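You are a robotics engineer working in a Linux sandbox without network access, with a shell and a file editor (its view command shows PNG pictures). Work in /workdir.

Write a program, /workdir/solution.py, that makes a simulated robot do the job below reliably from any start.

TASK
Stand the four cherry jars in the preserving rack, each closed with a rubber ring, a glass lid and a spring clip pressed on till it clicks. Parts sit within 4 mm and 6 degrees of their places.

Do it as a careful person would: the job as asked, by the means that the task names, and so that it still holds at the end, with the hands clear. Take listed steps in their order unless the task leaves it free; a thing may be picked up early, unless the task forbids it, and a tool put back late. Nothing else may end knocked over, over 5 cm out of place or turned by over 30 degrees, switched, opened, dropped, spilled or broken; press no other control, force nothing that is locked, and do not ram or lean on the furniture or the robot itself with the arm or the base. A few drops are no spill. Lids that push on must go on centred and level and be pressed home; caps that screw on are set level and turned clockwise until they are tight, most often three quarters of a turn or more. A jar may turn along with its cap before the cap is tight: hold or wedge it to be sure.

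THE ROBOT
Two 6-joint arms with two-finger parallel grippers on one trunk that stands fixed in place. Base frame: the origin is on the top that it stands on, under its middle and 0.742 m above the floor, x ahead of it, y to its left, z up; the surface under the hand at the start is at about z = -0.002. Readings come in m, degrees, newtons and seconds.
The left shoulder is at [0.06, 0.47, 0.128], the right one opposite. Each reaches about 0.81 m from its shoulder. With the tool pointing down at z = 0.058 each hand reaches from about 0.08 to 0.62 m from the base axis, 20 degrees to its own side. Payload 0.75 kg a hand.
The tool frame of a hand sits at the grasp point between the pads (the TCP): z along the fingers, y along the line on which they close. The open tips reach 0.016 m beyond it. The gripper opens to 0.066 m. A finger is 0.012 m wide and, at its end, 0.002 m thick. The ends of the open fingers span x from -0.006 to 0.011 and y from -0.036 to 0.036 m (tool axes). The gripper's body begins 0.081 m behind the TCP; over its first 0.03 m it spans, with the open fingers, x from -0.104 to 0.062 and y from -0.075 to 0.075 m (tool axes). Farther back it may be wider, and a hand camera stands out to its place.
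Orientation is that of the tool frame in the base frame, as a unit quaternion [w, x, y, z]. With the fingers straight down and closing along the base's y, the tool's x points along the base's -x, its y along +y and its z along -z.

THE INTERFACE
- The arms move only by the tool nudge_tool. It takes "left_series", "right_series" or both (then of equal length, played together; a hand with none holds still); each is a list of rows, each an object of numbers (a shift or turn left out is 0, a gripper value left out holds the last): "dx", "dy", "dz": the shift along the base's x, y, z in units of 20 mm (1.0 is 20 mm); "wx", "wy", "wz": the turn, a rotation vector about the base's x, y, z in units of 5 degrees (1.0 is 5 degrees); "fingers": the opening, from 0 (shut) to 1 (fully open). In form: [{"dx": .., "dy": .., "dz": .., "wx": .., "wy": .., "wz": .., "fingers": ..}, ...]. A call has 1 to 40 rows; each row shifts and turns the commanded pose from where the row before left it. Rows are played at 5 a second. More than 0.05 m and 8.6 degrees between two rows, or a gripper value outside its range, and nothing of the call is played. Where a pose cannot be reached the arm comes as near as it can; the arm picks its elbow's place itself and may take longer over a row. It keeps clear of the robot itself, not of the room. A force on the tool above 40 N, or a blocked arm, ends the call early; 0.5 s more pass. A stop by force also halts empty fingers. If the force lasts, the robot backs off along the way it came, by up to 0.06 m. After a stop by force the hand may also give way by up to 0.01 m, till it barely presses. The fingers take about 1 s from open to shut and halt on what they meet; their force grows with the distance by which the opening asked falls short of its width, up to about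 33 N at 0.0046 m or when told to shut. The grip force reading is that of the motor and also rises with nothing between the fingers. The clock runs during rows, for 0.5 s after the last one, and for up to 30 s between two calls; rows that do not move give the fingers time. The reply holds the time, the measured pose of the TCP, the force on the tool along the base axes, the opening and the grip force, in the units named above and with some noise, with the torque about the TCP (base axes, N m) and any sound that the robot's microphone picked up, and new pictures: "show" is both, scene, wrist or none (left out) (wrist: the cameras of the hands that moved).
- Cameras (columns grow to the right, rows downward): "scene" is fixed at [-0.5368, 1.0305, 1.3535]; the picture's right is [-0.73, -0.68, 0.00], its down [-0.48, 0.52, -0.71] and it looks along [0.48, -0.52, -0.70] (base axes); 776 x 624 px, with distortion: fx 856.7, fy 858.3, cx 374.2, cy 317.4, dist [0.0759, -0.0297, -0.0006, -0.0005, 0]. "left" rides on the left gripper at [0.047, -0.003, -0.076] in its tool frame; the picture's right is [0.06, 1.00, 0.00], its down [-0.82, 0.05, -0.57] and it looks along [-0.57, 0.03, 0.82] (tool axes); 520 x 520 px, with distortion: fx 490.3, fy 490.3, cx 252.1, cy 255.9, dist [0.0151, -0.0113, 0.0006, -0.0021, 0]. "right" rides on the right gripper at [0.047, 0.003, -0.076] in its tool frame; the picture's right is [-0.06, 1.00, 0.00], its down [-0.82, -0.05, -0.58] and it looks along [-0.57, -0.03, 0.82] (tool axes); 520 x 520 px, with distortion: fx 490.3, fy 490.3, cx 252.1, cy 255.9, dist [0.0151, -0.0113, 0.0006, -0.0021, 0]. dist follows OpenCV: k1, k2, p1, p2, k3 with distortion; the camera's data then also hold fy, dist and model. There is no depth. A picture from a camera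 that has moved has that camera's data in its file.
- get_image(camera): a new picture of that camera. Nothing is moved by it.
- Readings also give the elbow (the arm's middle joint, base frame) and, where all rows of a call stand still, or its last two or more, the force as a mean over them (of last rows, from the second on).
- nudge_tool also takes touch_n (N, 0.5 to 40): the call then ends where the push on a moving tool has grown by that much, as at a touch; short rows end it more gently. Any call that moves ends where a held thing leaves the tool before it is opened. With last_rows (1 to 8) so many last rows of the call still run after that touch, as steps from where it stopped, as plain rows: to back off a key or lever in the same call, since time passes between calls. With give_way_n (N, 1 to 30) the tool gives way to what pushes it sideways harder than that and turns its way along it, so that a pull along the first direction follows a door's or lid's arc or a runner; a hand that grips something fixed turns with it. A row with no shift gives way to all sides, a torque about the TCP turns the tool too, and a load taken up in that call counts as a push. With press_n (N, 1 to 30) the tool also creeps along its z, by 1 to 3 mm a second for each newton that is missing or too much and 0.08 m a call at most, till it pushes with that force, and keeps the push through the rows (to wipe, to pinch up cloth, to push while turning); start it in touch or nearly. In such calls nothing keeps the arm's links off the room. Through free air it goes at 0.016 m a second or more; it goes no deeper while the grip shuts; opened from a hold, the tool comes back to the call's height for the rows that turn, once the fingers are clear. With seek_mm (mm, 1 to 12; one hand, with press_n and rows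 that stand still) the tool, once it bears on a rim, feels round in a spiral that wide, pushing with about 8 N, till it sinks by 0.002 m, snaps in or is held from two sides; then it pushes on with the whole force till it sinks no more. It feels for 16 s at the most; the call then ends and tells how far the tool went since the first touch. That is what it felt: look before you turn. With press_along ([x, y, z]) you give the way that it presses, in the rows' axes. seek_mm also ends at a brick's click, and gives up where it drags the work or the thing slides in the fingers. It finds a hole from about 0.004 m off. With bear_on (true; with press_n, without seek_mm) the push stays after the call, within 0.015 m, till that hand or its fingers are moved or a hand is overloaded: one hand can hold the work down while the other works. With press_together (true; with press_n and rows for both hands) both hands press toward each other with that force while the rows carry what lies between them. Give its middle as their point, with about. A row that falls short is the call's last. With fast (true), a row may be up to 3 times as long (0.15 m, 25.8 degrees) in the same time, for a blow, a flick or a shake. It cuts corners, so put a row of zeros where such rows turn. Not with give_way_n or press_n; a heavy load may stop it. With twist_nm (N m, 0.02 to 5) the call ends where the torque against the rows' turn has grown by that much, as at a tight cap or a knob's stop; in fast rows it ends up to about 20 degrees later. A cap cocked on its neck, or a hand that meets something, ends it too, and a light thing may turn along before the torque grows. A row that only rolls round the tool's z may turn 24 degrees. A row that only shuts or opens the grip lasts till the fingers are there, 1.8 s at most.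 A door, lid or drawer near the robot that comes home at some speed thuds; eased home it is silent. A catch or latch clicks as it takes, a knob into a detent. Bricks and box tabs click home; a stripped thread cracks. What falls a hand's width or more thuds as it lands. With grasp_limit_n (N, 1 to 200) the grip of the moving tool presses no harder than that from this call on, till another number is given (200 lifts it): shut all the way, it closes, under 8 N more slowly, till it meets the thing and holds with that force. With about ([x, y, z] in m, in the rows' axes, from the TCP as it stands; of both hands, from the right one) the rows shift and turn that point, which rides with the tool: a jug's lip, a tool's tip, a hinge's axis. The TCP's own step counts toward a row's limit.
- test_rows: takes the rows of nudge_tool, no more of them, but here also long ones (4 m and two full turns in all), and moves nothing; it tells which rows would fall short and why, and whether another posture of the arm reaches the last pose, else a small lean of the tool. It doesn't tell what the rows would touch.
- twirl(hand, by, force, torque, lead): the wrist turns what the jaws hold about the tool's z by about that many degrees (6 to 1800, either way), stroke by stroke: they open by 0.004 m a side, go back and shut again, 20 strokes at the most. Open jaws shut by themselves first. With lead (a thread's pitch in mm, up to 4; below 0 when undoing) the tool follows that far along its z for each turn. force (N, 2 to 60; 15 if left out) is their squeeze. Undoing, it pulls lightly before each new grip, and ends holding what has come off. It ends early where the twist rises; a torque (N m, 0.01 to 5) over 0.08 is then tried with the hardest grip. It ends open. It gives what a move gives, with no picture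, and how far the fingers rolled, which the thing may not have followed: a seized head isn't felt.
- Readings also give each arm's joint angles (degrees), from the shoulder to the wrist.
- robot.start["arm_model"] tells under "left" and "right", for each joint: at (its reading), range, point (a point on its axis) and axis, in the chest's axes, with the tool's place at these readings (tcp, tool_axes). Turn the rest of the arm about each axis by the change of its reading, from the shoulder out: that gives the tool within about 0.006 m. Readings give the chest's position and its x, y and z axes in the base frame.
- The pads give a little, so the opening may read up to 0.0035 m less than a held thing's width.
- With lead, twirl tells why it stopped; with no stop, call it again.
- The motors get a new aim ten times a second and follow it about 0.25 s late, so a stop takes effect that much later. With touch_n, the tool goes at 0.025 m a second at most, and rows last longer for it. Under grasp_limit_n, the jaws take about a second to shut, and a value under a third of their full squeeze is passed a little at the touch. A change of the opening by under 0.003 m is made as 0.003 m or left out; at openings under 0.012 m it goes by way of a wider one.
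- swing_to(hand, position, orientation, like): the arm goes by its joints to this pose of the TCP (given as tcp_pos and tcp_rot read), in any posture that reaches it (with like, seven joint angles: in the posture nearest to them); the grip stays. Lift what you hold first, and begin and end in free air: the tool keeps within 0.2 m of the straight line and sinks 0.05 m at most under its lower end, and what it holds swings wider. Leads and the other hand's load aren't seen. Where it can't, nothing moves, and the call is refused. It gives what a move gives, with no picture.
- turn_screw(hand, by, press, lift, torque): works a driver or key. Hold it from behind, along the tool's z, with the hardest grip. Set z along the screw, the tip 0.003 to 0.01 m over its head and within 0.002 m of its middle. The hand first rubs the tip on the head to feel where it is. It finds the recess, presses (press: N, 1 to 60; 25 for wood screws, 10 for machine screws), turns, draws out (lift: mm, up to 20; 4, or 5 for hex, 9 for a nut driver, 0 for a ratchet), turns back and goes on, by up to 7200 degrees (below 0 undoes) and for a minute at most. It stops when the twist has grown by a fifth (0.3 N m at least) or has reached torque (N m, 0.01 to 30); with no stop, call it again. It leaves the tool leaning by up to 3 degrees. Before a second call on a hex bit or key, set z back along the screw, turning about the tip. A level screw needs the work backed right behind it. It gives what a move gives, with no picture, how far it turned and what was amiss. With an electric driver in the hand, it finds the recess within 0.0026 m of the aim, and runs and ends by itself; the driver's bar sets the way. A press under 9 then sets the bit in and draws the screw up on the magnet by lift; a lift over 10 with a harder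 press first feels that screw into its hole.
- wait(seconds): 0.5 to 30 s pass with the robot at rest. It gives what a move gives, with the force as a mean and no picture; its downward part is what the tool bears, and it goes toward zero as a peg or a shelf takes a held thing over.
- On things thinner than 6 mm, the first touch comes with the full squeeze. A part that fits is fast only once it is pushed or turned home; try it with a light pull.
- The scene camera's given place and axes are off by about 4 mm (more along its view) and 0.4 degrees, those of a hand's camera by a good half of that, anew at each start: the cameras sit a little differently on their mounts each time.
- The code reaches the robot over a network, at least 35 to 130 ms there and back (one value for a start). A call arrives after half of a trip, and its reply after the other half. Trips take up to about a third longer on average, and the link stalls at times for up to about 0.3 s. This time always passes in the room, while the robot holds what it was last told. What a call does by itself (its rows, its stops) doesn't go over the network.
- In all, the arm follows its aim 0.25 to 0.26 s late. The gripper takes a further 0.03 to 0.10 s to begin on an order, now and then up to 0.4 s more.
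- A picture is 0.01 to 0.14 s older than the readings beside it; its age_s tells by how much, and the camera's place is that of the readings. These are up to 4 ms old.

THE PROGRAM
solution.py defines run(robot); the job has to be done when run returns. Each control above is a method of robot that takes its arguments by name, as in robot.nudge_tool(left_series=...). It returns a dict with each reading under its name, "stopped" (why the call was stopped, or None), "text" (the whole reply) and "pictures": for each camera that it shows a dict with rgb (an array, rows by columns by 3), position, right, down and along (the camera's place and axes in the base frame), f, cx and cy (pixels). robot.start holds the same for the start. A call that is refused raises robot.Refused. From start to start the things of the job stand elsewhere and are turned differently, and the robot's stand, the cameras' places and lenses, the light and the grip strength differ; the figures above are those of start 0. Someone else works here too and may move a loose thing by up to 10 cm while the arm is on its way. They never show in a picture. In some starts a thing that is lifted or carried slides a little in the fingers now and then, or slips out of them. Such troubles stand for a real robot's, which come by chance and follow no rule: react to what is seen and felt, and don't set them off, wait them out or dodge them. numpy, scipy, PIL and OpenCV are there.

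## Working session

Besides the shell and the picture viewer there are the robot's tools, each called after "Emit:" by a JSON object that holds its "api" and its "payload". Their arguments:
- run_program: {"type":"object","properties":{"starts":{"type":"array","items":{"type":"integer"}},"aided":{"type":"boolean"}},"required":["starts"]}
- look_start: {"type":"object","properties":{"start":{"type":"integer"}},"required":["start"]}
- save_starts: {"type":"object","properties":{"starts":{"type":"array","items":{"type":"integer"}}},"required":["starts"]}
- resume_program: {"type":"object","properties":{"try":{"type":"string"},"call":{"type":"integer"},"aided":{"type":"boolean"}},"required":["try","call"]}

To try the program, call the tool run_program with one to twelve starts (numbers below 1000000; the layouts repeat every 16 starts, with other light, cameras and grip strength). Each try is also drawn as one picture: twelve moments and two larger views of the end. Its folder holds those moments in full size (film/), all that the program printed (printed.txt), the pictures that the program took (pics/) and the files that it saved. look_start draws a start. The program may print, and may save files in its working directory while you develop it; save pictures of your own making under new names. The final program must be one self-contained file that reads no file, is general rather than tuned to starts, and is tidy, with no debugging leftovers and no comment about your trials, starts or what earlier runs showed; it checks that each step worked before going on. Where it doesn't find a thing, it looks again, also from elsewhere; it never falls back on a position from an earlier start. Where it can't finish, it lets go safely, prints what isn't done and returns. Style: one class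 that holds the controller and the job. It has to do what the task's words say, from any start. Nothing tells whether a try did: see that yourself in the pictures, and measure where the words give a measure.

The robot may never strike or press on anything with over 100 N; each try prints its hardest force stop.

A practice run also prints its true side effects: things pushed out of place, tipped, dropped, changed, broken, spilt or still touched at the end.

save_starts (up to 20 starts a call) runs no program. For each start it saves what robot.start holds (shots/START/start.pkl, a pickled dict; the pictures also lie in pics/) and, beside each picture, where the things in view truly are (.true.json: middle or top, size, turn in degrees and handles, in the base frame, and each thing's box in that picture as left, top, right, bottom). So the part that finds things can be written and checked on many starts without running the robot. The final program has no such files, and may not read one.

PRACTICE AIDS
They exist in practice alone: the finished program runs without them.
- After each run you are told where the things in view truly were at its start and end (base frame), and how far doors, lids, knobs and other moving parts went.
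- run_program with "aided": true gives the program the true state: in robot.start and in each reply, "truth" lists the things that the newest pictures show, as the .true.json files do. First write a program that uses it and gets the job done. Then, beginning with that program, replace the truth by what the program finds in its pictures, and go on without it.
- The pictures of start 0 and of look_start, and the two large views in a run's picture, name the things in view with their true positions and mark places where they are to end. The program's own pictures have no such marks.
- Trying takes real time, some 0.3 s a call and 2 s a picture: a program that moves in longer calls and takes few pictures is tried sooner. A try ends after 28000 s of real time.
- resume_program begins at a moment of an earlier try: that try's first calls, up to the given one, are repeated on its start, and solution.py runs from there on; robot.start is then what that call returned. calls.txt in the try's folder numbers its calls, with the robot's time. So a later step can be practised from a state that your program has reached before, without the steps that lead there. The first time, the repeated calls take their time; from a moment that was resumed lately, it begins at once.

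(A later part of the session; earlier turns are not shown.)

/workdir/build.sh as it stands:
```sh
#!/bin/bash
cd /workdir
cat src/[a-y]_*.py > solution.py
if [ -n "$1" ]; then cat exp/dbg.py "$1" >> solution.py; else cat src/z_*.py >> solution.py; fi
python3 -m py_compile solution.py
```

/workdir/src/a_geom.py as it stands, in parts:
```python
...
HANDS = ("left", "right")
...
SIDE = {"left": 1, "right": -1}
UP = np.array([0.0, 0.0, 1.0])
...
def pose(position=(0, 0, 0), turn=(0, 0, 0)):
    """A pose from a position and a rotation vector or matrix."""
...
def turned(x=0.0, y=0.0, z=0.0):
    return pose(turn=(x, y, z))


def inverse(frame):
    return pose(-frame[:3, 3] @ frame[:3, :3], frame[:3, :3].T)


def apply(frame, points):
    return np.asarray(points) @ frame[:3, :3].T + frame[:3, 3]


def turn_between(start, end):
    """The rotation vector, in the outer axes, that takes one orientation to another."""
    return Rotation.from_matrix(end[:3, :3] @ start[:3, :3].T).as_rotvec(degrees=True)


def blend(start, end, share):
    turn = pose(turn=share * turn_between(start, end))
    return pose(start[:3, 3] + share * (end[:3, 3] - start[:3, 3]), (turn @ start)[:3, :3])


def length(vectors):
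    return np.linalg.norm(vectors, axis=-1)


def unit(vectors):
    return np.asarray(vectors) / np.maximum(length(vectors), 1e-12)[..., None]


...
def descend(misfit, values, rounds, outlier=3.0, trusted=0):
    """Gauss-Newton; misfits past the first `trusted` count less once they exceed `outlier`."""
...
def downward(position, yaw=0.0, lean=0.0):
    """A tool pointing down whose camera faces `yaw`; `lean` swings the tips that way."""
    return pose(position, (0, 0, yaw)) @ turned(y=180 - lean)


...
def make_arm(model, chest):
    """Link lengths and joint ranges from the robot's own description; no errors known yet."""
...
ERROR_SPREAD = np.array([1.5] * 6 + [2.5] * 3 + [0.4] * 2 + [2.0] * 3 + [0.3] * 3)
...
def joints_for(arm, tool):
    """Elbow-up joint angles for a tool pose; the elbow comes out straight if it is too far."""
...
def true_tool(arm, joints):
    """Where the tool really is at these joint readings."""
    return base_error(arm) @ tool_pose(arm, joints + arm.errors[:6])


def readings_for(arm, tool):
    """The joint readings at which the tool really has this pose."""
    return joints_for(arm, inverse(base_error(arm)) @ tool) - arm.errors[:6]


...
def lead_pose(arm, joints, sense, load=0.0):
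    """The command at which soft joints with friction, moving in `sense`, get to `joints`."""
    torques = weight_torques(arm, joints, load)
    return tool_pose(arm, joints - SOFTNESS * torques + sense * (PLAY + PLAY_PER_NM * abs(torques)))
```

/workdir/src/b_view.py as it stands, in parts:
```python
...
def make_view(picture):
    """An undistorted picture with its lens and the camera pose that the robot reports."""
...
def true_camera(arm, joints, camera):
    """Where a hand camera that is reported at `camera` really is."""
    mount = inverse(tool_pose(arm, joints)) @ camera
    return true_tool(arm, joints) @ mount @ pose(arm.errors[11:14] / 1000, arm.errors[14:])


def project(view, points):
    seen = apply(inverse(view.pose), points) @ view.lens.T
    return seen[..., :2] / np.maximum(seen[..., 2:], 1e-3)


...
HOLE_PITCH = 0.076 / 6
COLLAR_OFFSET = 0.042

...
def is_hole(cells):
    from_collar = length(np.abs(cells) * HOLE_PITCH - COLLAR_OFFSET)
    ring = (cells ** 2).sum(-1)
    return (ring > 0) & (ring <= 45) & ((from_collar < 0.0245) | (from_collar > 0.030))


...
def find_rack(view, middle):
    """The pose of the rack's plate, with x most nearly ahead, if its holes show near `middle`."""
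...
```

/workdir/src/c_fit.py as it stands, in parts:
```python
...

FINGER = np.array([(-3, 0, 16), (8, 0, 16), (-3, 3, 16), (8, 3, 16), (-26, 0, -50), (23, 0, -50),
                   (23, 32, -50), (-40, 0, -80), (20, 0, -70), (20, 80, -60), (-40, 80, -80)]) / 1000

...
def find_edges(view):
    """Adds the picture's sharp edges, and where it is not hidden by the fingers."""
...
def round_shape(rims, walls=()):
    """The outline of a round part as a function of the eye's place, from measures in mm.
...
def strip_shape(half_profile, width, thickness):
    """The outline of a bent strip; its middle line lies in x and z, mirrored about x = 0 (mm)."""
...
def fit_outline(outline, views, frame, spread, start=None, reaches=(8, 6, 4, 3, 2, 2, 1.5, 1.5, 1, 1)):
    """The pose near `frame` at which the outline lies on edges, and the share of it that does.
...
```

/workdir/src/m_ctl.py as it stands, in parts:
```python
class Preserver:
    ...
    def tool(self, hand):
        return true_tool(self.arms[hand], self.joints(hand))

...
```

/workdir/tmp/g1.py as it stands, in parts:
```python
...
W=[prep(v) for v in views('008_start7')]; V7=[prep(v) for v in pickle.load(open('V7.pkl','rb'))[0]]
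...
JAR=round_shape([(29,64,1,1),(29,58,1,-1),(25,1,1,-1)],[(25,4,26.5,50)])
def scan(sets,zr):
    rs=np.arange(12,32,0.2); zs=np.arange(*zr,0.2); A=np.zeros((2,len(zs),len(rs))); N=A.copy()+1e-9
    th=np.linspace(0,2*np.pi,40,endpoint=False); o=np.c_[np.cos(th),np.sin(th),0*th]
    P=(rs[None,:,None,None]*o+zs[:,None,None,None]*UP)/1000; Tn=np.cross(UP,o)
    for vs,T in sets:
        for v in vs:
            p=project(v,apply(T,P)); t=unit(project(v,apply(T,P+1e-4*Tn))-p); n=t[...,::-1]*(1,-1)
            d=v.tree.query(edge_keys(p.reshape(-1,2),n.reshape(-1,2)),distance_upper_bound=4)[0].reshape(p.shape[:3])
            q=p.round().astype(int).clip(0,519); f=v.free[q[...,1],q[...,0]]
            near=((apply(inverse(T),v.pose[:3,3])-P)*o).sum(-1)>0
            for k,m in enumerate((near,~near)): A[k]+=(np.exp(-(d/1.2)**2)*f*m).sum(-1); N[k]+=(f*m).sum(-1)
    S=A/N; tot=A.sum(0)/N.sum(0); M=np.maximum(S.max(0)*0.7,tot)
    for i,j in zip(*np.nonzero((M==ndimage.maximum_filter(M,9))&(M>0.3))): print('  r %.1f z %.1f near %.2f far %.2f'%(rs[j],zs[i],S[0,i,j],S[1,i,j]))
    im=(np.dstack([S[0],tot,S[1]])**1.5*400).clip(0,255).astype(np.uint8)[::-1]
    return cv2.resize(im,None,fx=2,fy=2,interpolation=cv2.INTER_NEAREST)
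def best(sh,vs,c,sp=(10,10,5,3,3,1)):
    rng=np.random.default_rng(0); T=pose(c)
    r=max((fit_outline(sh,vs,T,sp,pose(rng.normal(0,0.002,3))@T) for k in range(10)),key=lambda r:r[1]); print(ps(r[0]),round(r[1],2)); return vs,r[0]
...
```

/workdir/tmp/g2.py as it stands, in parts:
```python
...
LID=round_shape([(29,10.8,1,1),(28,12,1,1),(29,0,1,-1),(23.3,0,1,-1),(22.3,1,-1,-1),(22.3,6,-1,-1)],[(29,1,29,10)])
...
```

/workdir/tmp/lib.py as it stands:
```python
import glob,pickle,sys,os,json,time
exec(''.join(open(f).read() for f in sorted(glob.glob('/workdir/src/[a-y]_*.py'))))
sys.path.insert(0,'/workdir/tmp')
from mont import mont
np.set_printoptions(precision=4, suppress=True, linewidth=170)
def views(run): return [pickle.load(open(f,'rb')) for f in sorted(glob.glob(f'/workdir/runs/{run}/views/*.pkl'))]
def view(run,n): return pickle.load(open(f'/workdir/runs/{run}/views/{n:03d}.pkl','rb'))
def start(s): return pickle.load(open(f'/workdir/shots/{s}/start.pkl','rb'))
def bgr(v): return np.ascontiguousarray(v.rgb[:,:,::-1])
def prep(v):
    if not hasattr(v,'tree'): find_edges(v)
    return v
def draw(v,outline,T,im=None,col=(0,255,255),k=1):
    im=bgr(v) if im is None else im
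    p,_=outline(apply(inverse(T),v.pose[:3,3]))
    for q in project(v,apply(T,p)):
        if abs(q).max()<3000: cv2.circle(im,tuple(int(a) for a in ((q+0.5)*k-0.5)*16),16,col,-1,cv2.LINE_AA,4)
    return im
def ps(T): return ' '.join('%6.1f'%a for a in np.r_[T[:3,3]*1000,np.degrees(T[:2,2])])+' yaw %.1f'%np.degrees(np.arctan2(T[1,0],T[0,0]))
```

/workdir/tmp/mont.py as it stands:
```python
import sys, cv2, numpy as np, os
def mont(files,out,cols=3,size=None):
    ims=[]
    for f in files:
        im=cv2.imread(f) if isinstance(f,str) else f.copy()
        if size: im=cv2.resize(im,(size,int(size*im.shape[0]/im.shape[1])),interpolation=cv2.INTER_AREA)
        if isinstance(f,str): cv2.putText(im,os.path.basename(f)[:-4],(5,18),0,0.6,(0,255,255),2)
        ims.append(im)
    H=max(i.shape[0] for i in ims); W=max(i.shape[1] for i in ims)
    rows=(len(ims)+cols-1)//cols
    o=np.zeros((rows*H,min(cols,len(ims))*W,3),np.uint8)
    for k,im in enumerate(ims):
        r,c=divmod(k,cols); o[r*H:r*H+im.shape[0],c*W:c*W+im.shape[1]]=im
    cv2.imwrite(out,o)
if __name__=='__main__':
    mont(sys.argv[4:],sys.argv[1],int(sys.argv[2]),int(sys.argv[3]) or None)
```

View /workdir/tmp/m.png

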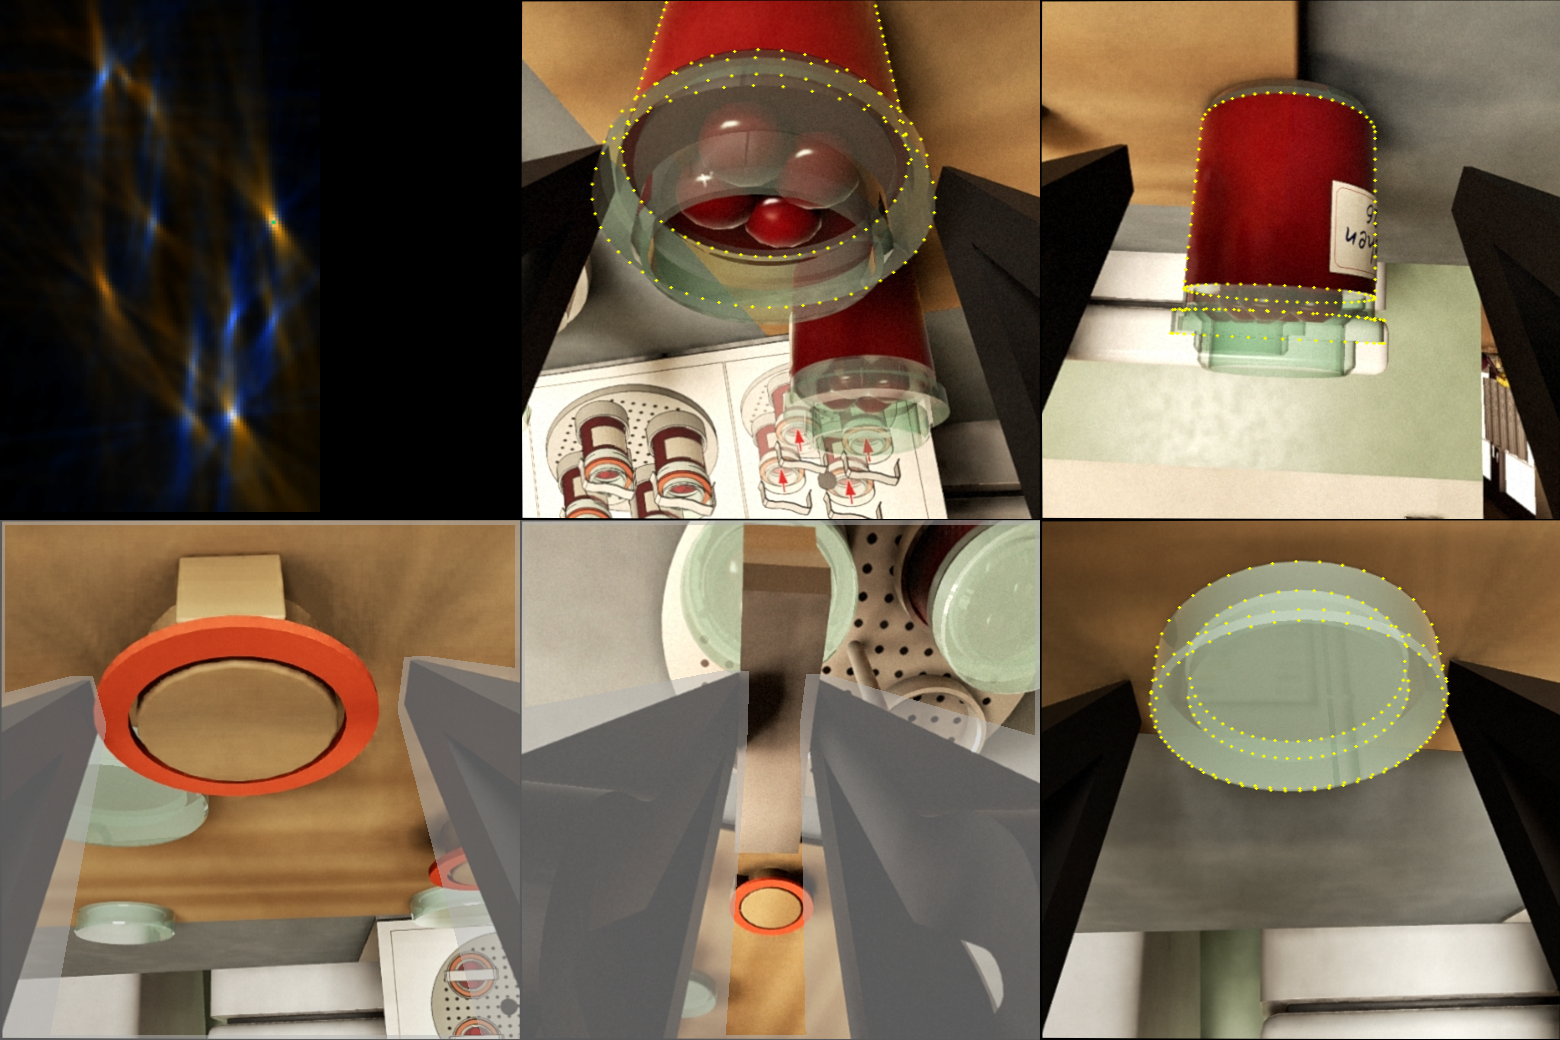

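```bash
cd /workdir/tmp; cat > g3.py <<'E'
from g2 import *
arms,rack=pickle.load(open('../runs/008_start7/cal.pkl','rb'))
for v in W[:19]: v.pose=true_camera(arms[v.hand],v.joints,v.reported); v.tool=true_tool(arms[v.hand],v.joints)
import g1
for off in (0.0415,0.042,0.0425):
    print(off); 
    sets=[(W[0:19:2]+[W[28]],rack@pose((a*off,b*off,0))) for a in(1,-1) for b in (1,-1)]
    src=open('g1.py').read(); exec(src[src.index('def scan'):src.index('def best')].replace('12,32','22,36').replace('M>0.3','M>0.45')); c=scan(sets,(-3,24))
    if off==0.042: col=c
exec(src[src.index('def scan'):src.index('def best')].replace('12,32','6,16').replace('M>0.3','M>0.4')); kn=scan([(W[0:19]+[W[28],W[93]],rack)],(85,110))
exec(src[src.index('def scan'):src.index('def best')].replace('12,32','92,102').replace('M>0.3','M>0.4')); kn=scan([(W[0:19]+[W[28],W[93]],rack)],(-10,3))
# clip
P=np.array([7,10.7,18,13.3,27.7,30.4,9.8,-9.5,32.8,-13.6,14,1.4,30.4])
mk=lambda P: strip_shape([(P[0],P[1]),(P[2],P[3]),(P[4],P[3]),(P[5],P[6]),(P[12],P[7]),(P[8],P[9])],P[10],P[11])
def bestT(sh,vs,Ts,sp=(10,10,5,5,5,10)):
    rng=np.random.default_rng(0)
    r=max((fit_outline(sh,vs,T,sp,pose(rng.normal(0,0.002,3))@T) for T in Ts for k in range(6)),key=lambda r:r[1]); print(ps(r[0]),round(r[1],2)); return vs,r[0]
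S=[bestT(mk(P),V7[24:29],[pose(g+(0.243,0.168,0.021),(0,0,-86))]),bestT(mk(P),V7[29:34],[pose((0.335,0.3185,0.014),(0,0,a))@turned(x=90) for a in (-146,34)]),bestT(mk(P),W[81:85],[pose(g+(0.243,0.168,0.021),(0,0,-86))])]
def sc(P): sh=mk(P); return np.mean([fit_outline(sh,vs,T,(5,)*6,None,(1.5,1,1))[1] for vs,T in S])
b=sc(P)
for st in (0.8,0.4,0.4,0.2):
    for i in range(len(P)):
        for d in (st,-st):
            for _ in range(4):
                Q=P.copy(); Q[i]+=d; q=sc(Q)
                if q>b+0.0005: P,b=Q,q
                else: break
    print(P,b)
def zoom(v,T,sh,k=2,h=130):
    im=draw(v,sh,T,cv2.resize(bgr(v),None,fx=k,fy=k,interpolation=cv2.INTER_CUBIC),k=k); c=(project(v,T[:3,3]).clip(h,520-h)*k).astype(int); return im[c[1]-h*k:c[1]+h*k,c[0]-h*k:c[0]+h*k]
sh=mk(P); S=[(vs,fit_outline(sh,vs,T,(5,)*6)[0]) for vs,T in S]
ims=[zoom(S[0][0][4],S[0][1],sh),zoom(S[1][0][2],S[1][1],sh),zoom(S[1][0][4],S[1][1],sh)]
for v in (W[54],W[84]):
  for s in (1,-1):
    f=lambda e:((FINGER[[0,1]]+(0,v.gap/2,0))*(1,s,1)-(0,s*v.gap/2,0.016),0)
    ims.append(zoom(v,v.tool@pose((0,s*v.gap/2,0.016)),f,3,43))
ims=ims[:3]+[np.vstack([np.hstack(ims[3:5]),np.hstack(ims[5:7])]),cv2.resize(col,None,fx=1.9,fy=1.9)]
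mont(ims,'m.png',3)
E
time python3 g3.py
```

```text
0.0415
0.042
0.0425
  r 97.0 z -0.2 near 0.60 far 0.47
 239.3  169.1   20.6   -0.5    0.3 yaw -85.7 0.6
 331.9  317.5   14.1  -32.4   47.2 yaw -145.6 0.59
 239.4  169.4   20.9   -0.1    0.6 yaw -85.6 0.69
[  7.   10.7  18.   13.3  27.7  30.4   9.8  -8.7  32.8 -13.6  14.    1.4  30.4] 0.6340070936631595
[  7.   10.7  18.   13.3  28.1  30.8   9.8  -8.3  33.2 -13.6  14.    1.4  30.8] 0.6478794407375529
[  7.   10.7  17.2  13.3  28.1  30.8   9.8  -8.7  33.2 -13.6  14.4   1.4  30.8] 0.6522345693851266
[  7.   10.7  17.4  13.3  28.1  30.8   9.8  -8.7  33.2 -13.6  14.2   1.4  30.6] 0.660210196053948
real	0m30.532s
user	0m30.177s
sys	0m1.016s
```

View /workdir/tmp/m.png

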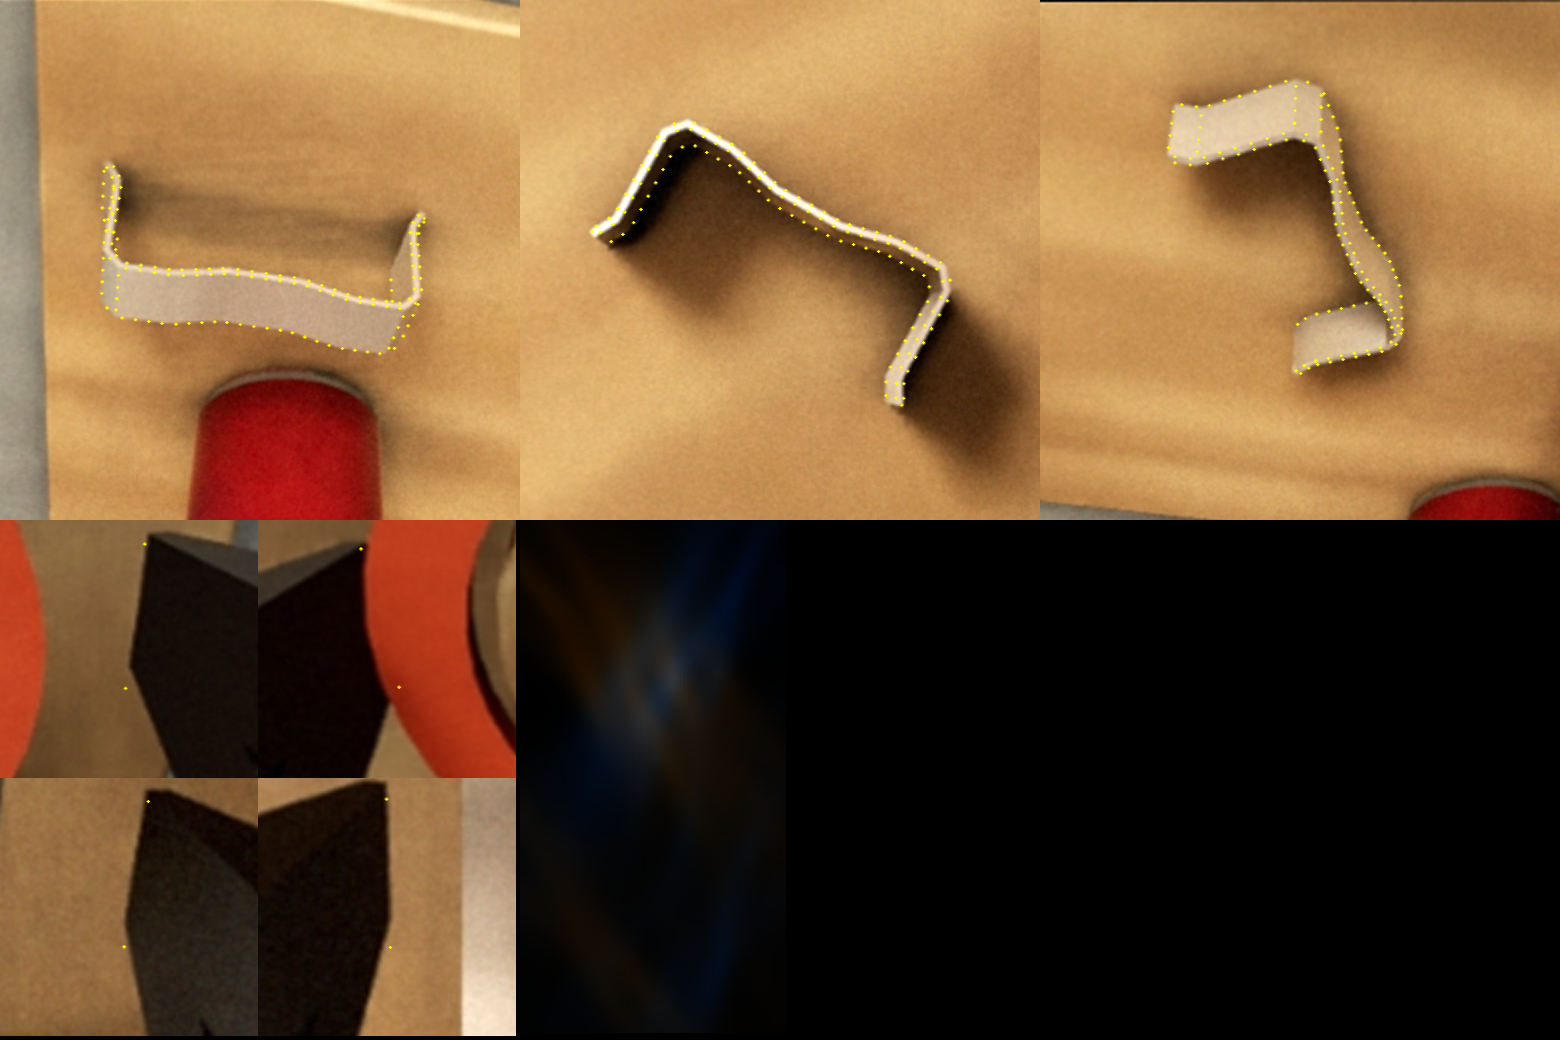

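```bash
cd /workdir/tmp; cat > g4.py <<'E'
from g2 import *
arms,rack=pickle.load(open('../runs/008_start7/cal.pkl','rb'))
for v in W[:19]: v.pose=true_camera(arms[v.hand],v.joints,v.reported); v.tool=true_tool(arms[v.hand],v.joints)
src=open('g1.py').read(); f=src[src.index('def scan'):src.index('def best')]
C=round_shape([(30.5,17,1,1),(28.5,17,1,1)]); sets=[]
for a in (1,-1):
    for b in (1,-1):
        vs,T=best(C,W[:19],apply(rack,(a*0.043,b*0.043,0)),(5,5,0.01,0.01,0.01,1)); print(apply(inverse(rack),T[:3,3])*1000); sets.append((vs,T))
exec(f.replace('12,32','22,36').replace('M>0.3','M>0.25')); c=scan(sets,(-3,24))
exec(f.replace('12,32','2,16').replace('M>0.3','M>0.2')); k=scan([(W[0:19],rack)],(85,110))
mont([c,k],'m.png',2,300)
E
python3 g4.py
```

```text
 392.4   43.2    7.0    0.0    0.0 yaw 0.0 0.36
[43.0045 43.6412 -0.0003]
 403.5  -42.9    7.0    0.0   -0.0 yaw -0.0 0.33
[ 42.7521 -43.1822  -0.0002]
 307.2   31.4    7.0    0.0   -0.0 yaw 0.0 0.35
[-43.0206  42.9449  -0.0004]
 318.5  -54.1    7.0    0.0   -0.0 yaw 0.0 0.36
[-42.8929 -43.2403  -0.0003]
  r 27.2 z 13.8 near 0.31 far 0.35
  r 31.2 z 15.6 near 0.35 far 0.31
  r 28.6 z 16.2 near 0.37 far 0.28
  r 10.6 z 95.6 near 0.46 far 0.04
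  r 10.2 z 104.4 near 0.04 far 0.60
```

```bash
cd /workdir
df -h /workdir | tail -1; ls -la --time-style=full-iso runs/008_start7/ | head -8; cd tmp; cat > g5.py <<'E'
from g2 import *
print(start(0)['arm_model']['left']['range'])
JAR=round_shape([(29,64,1,1),(29,58,1,-1),(26.4,52,0,0),(26.4,58,1,-1),(25.4,4.4,1,-1),(18.5,73,0,0)],[(25.4,6,26.4,50)])
for I,c in (((28,47,48,50),(0.389,0.043,0.007)),((38,57,58,60),(0.304,0.032,0.007))):
    for i in I: print(i,W[i].hand,end=' '); best(JAR,[W[i]],c,(10,10,3,0.5,0.5,1))
for i in (80,90,92,93): print(i,W[i].hand,end=' '); best(LID,[W[i]],(0.306,0.032,0.073),(10,10,3,0.5,0.5,1))
print([ (s,start(s)['left_tcp_pos'],start(s)['right_tcp_pos']) for s in (1,2,3,4,5)])
E
python3 g5.py; python3 mont.py m.png 4 400 ../shots/{1,3,4,10}/pics/000_scene.png ../shots/{1,3,4,10}/pics/000_left.png
```

```text
/dev/vda        252G  1.8G   80G   3% /
total 1428
drwxr-xr-x  5 agent agent    4096 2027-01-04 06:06:50.130230396 +0000 .
drwxr-xr-x 13 agent agent    4096 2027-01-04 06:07:51.362232978 +0000 ..
-rw-r--r--  1 agent agent    1263 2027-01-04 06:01:21.176920414 +0000 cal.pkl
-rw-r--r--  1 agent agent    7750 1970-01-01 00:00:00.000000000 +0000 calls.txt
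drwxr-xr-x  2 agent agent    4096 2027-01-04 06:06:50.094230394 +0000 film
-rw-r--r--  1 agent agent 1378396 1970-01-01 00:00:00.000000000 +0000 film.png
drwxr-xr-x  2 agent agent   12288 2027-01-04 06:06:33.181805087 +0000 pics
[[-175.0, 175.0], [-104.0, 70.0], [0.0, 0.0], [2.0, 178.0], [-175.0, 175.0], [-105.0, 126.0], [-175.0, 175.0]]
28 left  390.3   43.3    6.6    0.0   -0.1 yaw 0.0 0.49
47 right  390.7   43.8    6.8    0.0   -0.0 yaw 0.0 0.58
48 right  392.3   45.1    6.9    0.0    0.1 yaw -0.0 0.45
50 right  392.0   44.7    7.3    0.0    0.0 yaw -0.0 0.22
38 left  305.0   31.7    7.0    0.0    0.0 yaw 0.0 0.3
57 right  306.2   33.7    6.4    0.0    0.0 yaw -0.0 0.59
58 right  306.0   33.0    6.8    0.0    0.1 yaw -0.0 0.5
60 right  306.4   33.8    6.6    0.1    0.1 yaw -0.0 0.52
80 right  306.0   32.6   73.4    0.0   -0.0 yaw -0.0 0.52
90 left  307.4   30.9   73.1    0.0    0.0 yaw -0.0 0.32
92 left  307.3   31.0   73.1    0.0    0.0 yaw -0.0 0.36
93 left  307.1   31.1   73.6   -0.0   -0.0 yaw -0.0 0.31
[(1, [0.2889, 0.0308, 0.2576], [0.4124, -0.3854, 0.2593]), (2, [0.3963, 0.4707, 0.2892], [0.332, -0.3364, 0.2932]), (3, [0.2997, 0.4703, 0.3253], [0.3247, -0.3474, 0.3311]), (4, [0.286, 0.0517, 0.2618], [0.3273, -0.2607, 0.2854]), (5, [0.3963, 0.4694, 0.2807], [0.3913, -0.4403, 0.2839])]
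```

View /workdir/tmp/m.png

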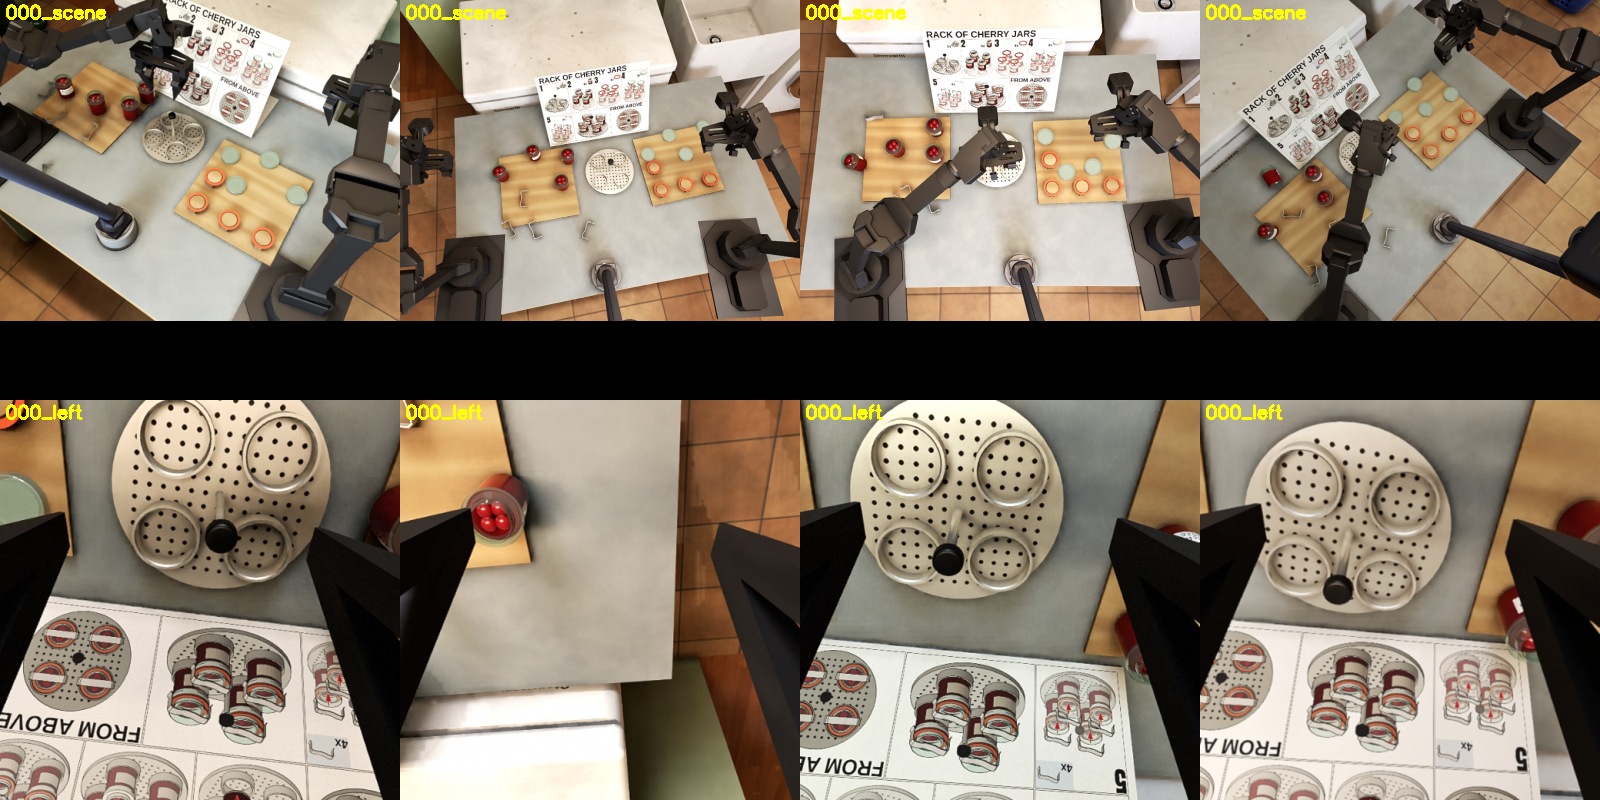

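```bash
cd /workdir; sed -i 's/COLLAR_OFFSET = 0.042/COLLAR_OFFSET = 0.043/; s/(from_collar < 0.0245) | (from_collar > 0.030)/(from_collar < 0.025) | (from_collar > 0.031)/' src/b_view.py
sed -i 's/FINGER = np.array(\[(-3, 0, 16), (8, 0, 16), (-3, 3, 16), (8, 3, 16), (-26, 0, -50), (23, 0, -50),/FINGER = np.array([(-1, 0, 16), (9, 0, 16), (-1, 3, 16), (9, 3, 16), (-22, 0, -50), (23, 0, -50),/; s/(-40, 0, -80), (20, 0, -70)/(-30, 0, -80), (20, 0, -70)/' src/c_fit.py
cat > src/e_room.py <<'E'
# ---------------------------------------------------------------- room round the gripper

PAD = np.array([0.0038, 0.0, 0.016])
CAMERA_AT = np.array([0.047, 0.0, -0.076])
OPEN = 0.066
BOARD = 0.008


def box_points(*spans, step=20):
    """Points that fill a box whose spans are given in mm."""
    return np.array(list(product(*(np.linspace(low, high, int(np.ceil((high - low) / step)) + 1)
                                   for low, high in spans)))) / 1000


GRIPPER = np.vstack([box_points((-30, 30), (-75, 75), (-105, -81), step=24),
                     box_points((41, 63), (-11, 11), (-94, -72), step=22),
                     box_points((-116, -50), (-23, 23), (-138, -92), step=23),
                     box_points((-38, 22), (-30, 30), (-230, -120), step=30)])


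def finger_points(gap):
    depth = np.arange(0, 0.09, 0.011)[:, None]
    inner = [PAD + (x, gap / 2, 0) + depth * (slope, 0, -1) for x, slope in ((-0.005, -0.33), (0.005, 0.21))]
    points = np.vstack(inner + [PAD + (0, gap / 2 + 0.002, 0) + depth * (slope, 0.31, -1) for slope in (-0.2, 0.1)])
    return np.vstack([points, points * (1, -1, 1)])


def clearance(points, posts, card):
    """The least distance from points to upright cylinders (x, y, radius, top) and to the card."""
    aside = length(points[:, None, :2] - posts[:, :2]) - posts[:, 2]
    behind, across, height = apply(inverse(card), points).T
    from_card = np.max([0.5 * height - 0.87 * behind, abs(across) - 0.215, height - 0.265], axis=0)
    return min(np.maximum(aside, points[:, 2:] - posts[:, 3]).min(), from_card.min())


def viewpoint(target, distance, yaw, lean=0.0, roll=0.0):
    """A tool pose whose camera has `target` a little above the middle of its picture."""
    tool = downward((0, 0, 0), yaw, lean) @ turned(x=roll)
    return pose(target - apply(tool, CAMERA_AT + distance * unit([-0.45, 0, 0.89]))) @ tool


def raised(frame, height):
    return pose(height * UP) @ frame


def nearest_joints(arm, tool):
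    """Joint readings that come near a pose while keeping off joint ends and straight limbs."""
    low, high = (arm.limits + (3, -3)).T
    low[[2, 4]] = arm.crank + 14, 12
    return np.clip(readings_for(arm, tool), low, high)


def bearing(arm, point):
    return np.degrees(np.arctan2(*(point - arm.shoulder)[1::-1]))


E
cat > src/m_ctl.py <<'E'
class Preserver:
    """Controls both arms and does the job. A step that goes wrong raises RuntimeError."""

    def __init__(self, robot):
        self.robot = robot
        self.state = dict(robot.start)
        chest = np.array(self.state["chest position"])
        self.arms = {hand: make_arm(self.state["arm_model"][hand], chest) for hand in HANDS}
        for hand, arm in self.arms.items():
            arm.command, arm.synced = self.read_tool(hand), False
            arm.sense, arm.trim, arm.load = np.zeros(6), np.zeros(6), 0.0
            arm.part, arm.parked = None, False
        self.rack = pose((0.35, 0.0, 0.004))
        self.card = pose((0.47, 0.0, -0.004))
        self.parts = []
        self.stands = []

    # ------------------------------------------------------------ readings

    def read_tool(self, hand):
        w, x, y, z = self.state[hand + "_tcp_rot"]
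        return pose(self.state[hand + "_tcp_pos"], Rotation.from_quat([x, y, z, w]).as_matrix())

    def joints(self, hand):
        return joints_for(self.arms[hand], self.read_tool(hand))

    def tool(self, hand):
        return true_tool(self.arms[hand], self.joints(hand))

    def gap(self, hand):
        return self.state[hand + "_finger_gap"]

    def look(self, hand):
        view = make_view(self.robot.get_image(camera=hand)["pictures"][hand])
        view.reported, view.joints = view.pose, self.joints(hand)
        view.pose = true_camera(self.arms[hand], view.joints, view.pose)
        view.hand, view.tool, view.gap = hand, self.tool(hand), self.gap(hand)
        find_edges(view)
        return view

    # ------------------------------------------------------------ what is in the way

    def table(self):
        return self.rack[2, 3] - BOARD

    def posts(self, spared=None):
        """All that stands on the table as upright cylinders, but for the parts at `spared`."""
        table, (x, y) = self.table(), self.rack[:2, 3]
        posts = [(0, 0, 0.06, 1), (x, y, 0.095, table + 0.024), (x, y, 0.012, table + 0.114)]
        for arm in self.arms.values():
            posts += [(*arm.shoulder[:2], 0.07, 0.17), (*arm.shoulder[:2], 0.14, table + BOARD)]
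        loose = [part for part in self.parts if all(part is not arm.part for arm in self.arms.values())]
        for part in loose + self.stands:
            if spared is None or length(part.pose[:2, 3] - spared[:2]) > 0.02:
                posts += posts_for(part.kind, part.pose)
        return np.array(posts)

    def room(self, tool, gap, posts, carried=()):
        """The distance that the gripper and the points that it carries keep from everything."""
        body = apply(tool, np.vstack([GRIPPER, *carried]))
        points = np.vstack([body, apply(tool, finger_points(gap))])
        return min(clearance(points, posts, self.card), body[:, 2].min() - self.table() - BOARD)

    # ------------------------------------------------------------ motion

    def send(self, hand, commands):
        """Plays commanded poses as rows."""
        arm, rows = self.arms[hand], []
        for command in commands:
            shift, turn = (command - arm.command)[:3, 3], turn_between(arm.command, command)
            count = int(max(length(shift) / 0.045, length(turn) / 8.3)) + 1
            steps = np.r_[shift / 0.02, turn / 5] / count
            rows += [dict(zip(("dx", "dy", "dz", "wx", "wy", "wz"), steps.tolist()))] * count
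            arm.command, arm.parked = command, False
        for first in range(0, len(rows), 40):
            self.play(hand, rows[first:first + 40])

    def play(self, hand, rows, **options):
        self.state = self.robot.nudge_tool(**{hand + "_series": rows}, **options)
        if self.state["stopped"] or "out of reach" in self.state["text"]:
            self.arms[hand].command, self.arms[hand].synced = self.read_tool(hand), False
            raise RuntimeError(self.state["stopped"] or "a pose was out of reach")

    def follow(self, hand, path, rest=0):
        """Moves through joint readings, leading each joint by its sag and friction."""
        arm, last, commands = self.arms[hand], self.joints(hand), []
        for joints in path:
            sense = np.clip(arm.sense + (joints - last) / 0.03, -1, 1)
            if not commands and np.abs(sense - arm.sense)[1:3].max() > 1:
                commands.append(lead_pose(arm, last + arm.trim, sense, arm.load))
            commands.append(lead_pose(arm, joints + arm.trim, sense, arm.load))
            arm.sense, last = sense, joints
        self.send(hand, commands + commands[-1:] * rest)

    def line(self, hand, goal, step=0.02, rest=0):
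        self.follow(hand, straight_path(self.arms[hand], self.tool(hand), goal, step), rest)

    def settle(self, hand, goal, tolerance=0.001):
        """Trims the command until the tool rests at `goal`."""
        arm = self.arms[hand]
        for _ in range(4):
            if length((self.tool(hand) - goal)[:3, 3] * (1, 1, 0.5)) < tolerance:
                break
            arm.trim += 0.5 * np.clip(nearest_joints(arm, goal) - self.joints(hand), -1, 1)
            self.line(hand, goal)

    def sync(self, hand):
        """Commands the present pose outright, so that the command is known exactly again."""
        arm, joints = self.arms[hand], nearest_joints(self.arms[hand], self.tool(hand))
        command = lead_pose(arm, joints, arm.sense, arm.load)
        x, y, z, w = Rotation.from_matrix(command[:3, :3]).as_quat().tolist()
        like = np.insert(joints * [-SIDE[hand], 1, 1, -SIDE[hand], 1, -SIDE[hand]], 2, 0)
        self.state = self.robot.swing_to(hand=hand, position=command[:3, 3].tolist(),
                                         orientation=[w, x, y, z], like=like.tolist())
        arm.command, arm.synced = command, True

    def travel(self, hand, goal, spared=None):
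        """Goes up, across by the joints and down, no higher than it takes to stay clear."""
        arm = self.arms[hand]
        if not arm.synced:
            self.sync(hand)
        arm.trim = np.zeros(6)
        ends, posts, ways = (self.tool(hand), goal), self.posts(spared), []
        carried = [apply(inverse(arm.grip), arm.part.kind.hull)] if arm.part else []
        for level in min(ends[0][2, 3], goal[2, 3]) + np.arange(0, 0.3, 0.015):
            first, last = (raised(end, max(level - end[2, 3], 0)) for end in ends)
            across = joint_path(nearest_joints(arm, first), nearest_joints(arm, last))
            room = min(self.room(true_tool(arm, joints), self.gap(hand), posts, carried) for joints in across)
            ways.append((room, straight_path(arm, ends[0], first)[:-1] + across[::3]
                         + straight_path(arm, last, goal)))
            if room > 0.014:
                break
        self.follow(hand, max(ways, key=lambda way: way[0])[1], rest=1)

    def fingers(self, hand, gap, force=200):
        self.play(hand, [{"fingers": float(np.clip(gap / OPEN, 0, 1))}, {"dx": 0.0}], grasp_limit_n=force)

    def park(self, hand):
        """Draws an arm back to its own side, from where its camera overlooks the rack."""
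        arm = self.arms[hand]
        if not arm.parked:
            towards = pose(self.rack[:3, 3], (0, 0, bearing(arm, self.rack[:3, 3])))
            self.travel(hand, towards @ downward((-0.3, 0, 0.28)))
            arm.parked = True

    # ------------------------------------------------------------ calibration on the rack

    def fit_errors(self, sightings):
        """Finds the arms' errors and the rack's pose that make all sightings agree."""
        def misfit(values):
            self.rack = pose(values[:3] / 1000, (0, 0, values[3]))
            for hand, errors in zip(HANDS, values[4:].reshape(2, -1)):
                self.arms[hand].errors = errors * ERROR_SPREAD
            terms = [values[4:]]
            for view, seen in sightings:
                rack = true_camera(self.arms[view.hand], view.joints, view.reported) @ seen
                terms += [turn_between(self.rack, rack) / 0.05, (rack - self.rack)[:3, 3] / 0.0002]
            return np.concatenate(terms)

        yaw = turn_between(np.eye(4), self.rack)[2]
        start = np.r_[self.rack[:3, 3] * 1000, yaw, np.zeros(2 * len(ERROR_SPREAD))]
        return misfit(descend(misfit, descend(misfit, start, 1, np.inf), 3, trusted=len(start) - 4))

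    def calibrate(self):
        for hand in sorted(HANDS, key=lambda hand: SIDE[hand] * self.tool(hand)[1, 3]):
            self.park(hand)
        sightings = []
        for hand in HANDS:
            arm = self.arms[hand]
            for distance, yaw, lean, roll in CALIBRATION_VIEWS:
                middle = self.rack[:3, 3]
                self.travel(hand, viewpoint(middle, distance, bearing(arm, middle) + SIDE[hand] * yaw, lean, SIDE[hand] * roll))
                view = self.look(hand)
                found = find_rack(view, self.rack[:3, 3])
                if found and (found.sure or not sightings):
                    self.rack = found.pose
                if found and found.sure:
                    sightings.append((view, inverse(view.pose) @ found.pose))
            self.park(hand)
        r = self.fit_errors(sightings)
        print("sightings", len(sightings), r[34:].reshape(-1, 6).std(0), self.rack[:3, 3], turn_between(np.eye(4), self.rack))


CALIBRATION_VIEWS = ((0.36, 0, 0, 0), (0.30, 40, 0, 0), (0.34, 75, 0, 20), (0.30, 40, -15, 25), (0.22, 0, 0, 0), (0.42, 0, 20, 0),
                     (0.34, 0, 5, -30), (0.30, -45, -10, -25), (0.36, -70, -5, -10), (0.34, -20, 10, 25))
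E
cat >> src/e_room.py <<'E'
def straight_path(arm, start, goal, step=0.03):
    count = int(max(length((goal - start)[:3, 3]) / step, length(turn_between(start, goal)) / 7)) + 1
    return [nearest_joints(arm, blend(start, goal, (k + 1) / count)) for k in range(count)]


def joint_path(first, last):
    """Joint readings from first to last, three to a row."""
    return list(np.linspace(first, last, 3 * int(max(abs(last - first) / (4, 4, 6, 8, 8, 8)) + 1) + 1))


def posts_for(kind, frame):
    return []


E
cat > exp/dbg.py <<'E'
import os, sys, time, pickle, threading, traceback
np.set_printoptions(precision=4, suppress=True, linewidth=160)
def watchdog(sec):
    def die():
        print('WATCHDOG',flush=True); os._exit(1)
    t=threading.Timer(sec,die); t.daemon=True; t.start()
def ps(T): return ' '.join('%.1f'%a for a in T[:3,3]*1000)+' | z %.0f %.0f %.0f'%tuple(np.degrees(T[:3,2]))+' yaw %.0f'%np.degrees(np.arctan2(T[1,0],T[0,0]))
class Dbg(Preserver):
    nview=0
    def log(s,*a):
        with open('log.txt','a') as f: print('%6.1f'%s.state['time'],'v%d'%s.nview,*a,file=f)
    def look(s,hand,tag=''):
        v=super().look(hand); os.makedirs('views',exist_ok=True)
        d={k:getattr(v,k) for k in ('lens','pose','reported','joints','hand','tool','gap')}
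        pickle.dump(Record(tag=tag or sys._getframe(1).f_code.co_name,rack=s.rack,card=s.card,**d),open(f'views/{s.nview:03d}.pkl','wb')); s.nview+=1; return v
    def say(s,tag,h,goal=None):
        o=s.state; T=s.tool(h)
        extra=[l for l in o['text'].split('\n') if not l.startswith(('left_','right_','chest','time','left joints allow','right joints allow'))]
        er=ps(T) if goal is None else f"err {np.round((T-goal)[:3,3]*1000,1)} {np.round(turn_between(goal,T),1)}"
        s.log(tag,h[0],er,'F',o[h+'_contact_force'],'gap',o[h+'_finger_gap'],o[h+'_finger_force'],extra or '')
    def truth(s,name,cam='scene'):
        return [t for t in s.robot.get_image(camera=cam)['truth'] if t['name'].endswith(name)]
E
cat > exp/e4.py <<'E'
def run(robot):
    watchdog(900); s=Dbg(robot); s.calibrate(); pickle.dump((s.arms,s.rack),open('cal.pkl','wb'))
    for h in HANDS:
        arm=s.arms[h]
        for r,bs in ((0.36,(-82,-58,-34,-10,14)),(0.15,(20,-15,-50,-85))):
            for b in bs:
                g=pose((*arm.shoulder[:2],0),(0,0,SIDE[h]*b))@downward((r,0,0.25),0,-10); s.travel(h,g); s.say('survey',h,g); s.look(h,'survey')
        s.park(h); s.look(h,'park')
    print(time.process_time())
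E
./build.sh exp/e4.py
```

```text
(no output)
```

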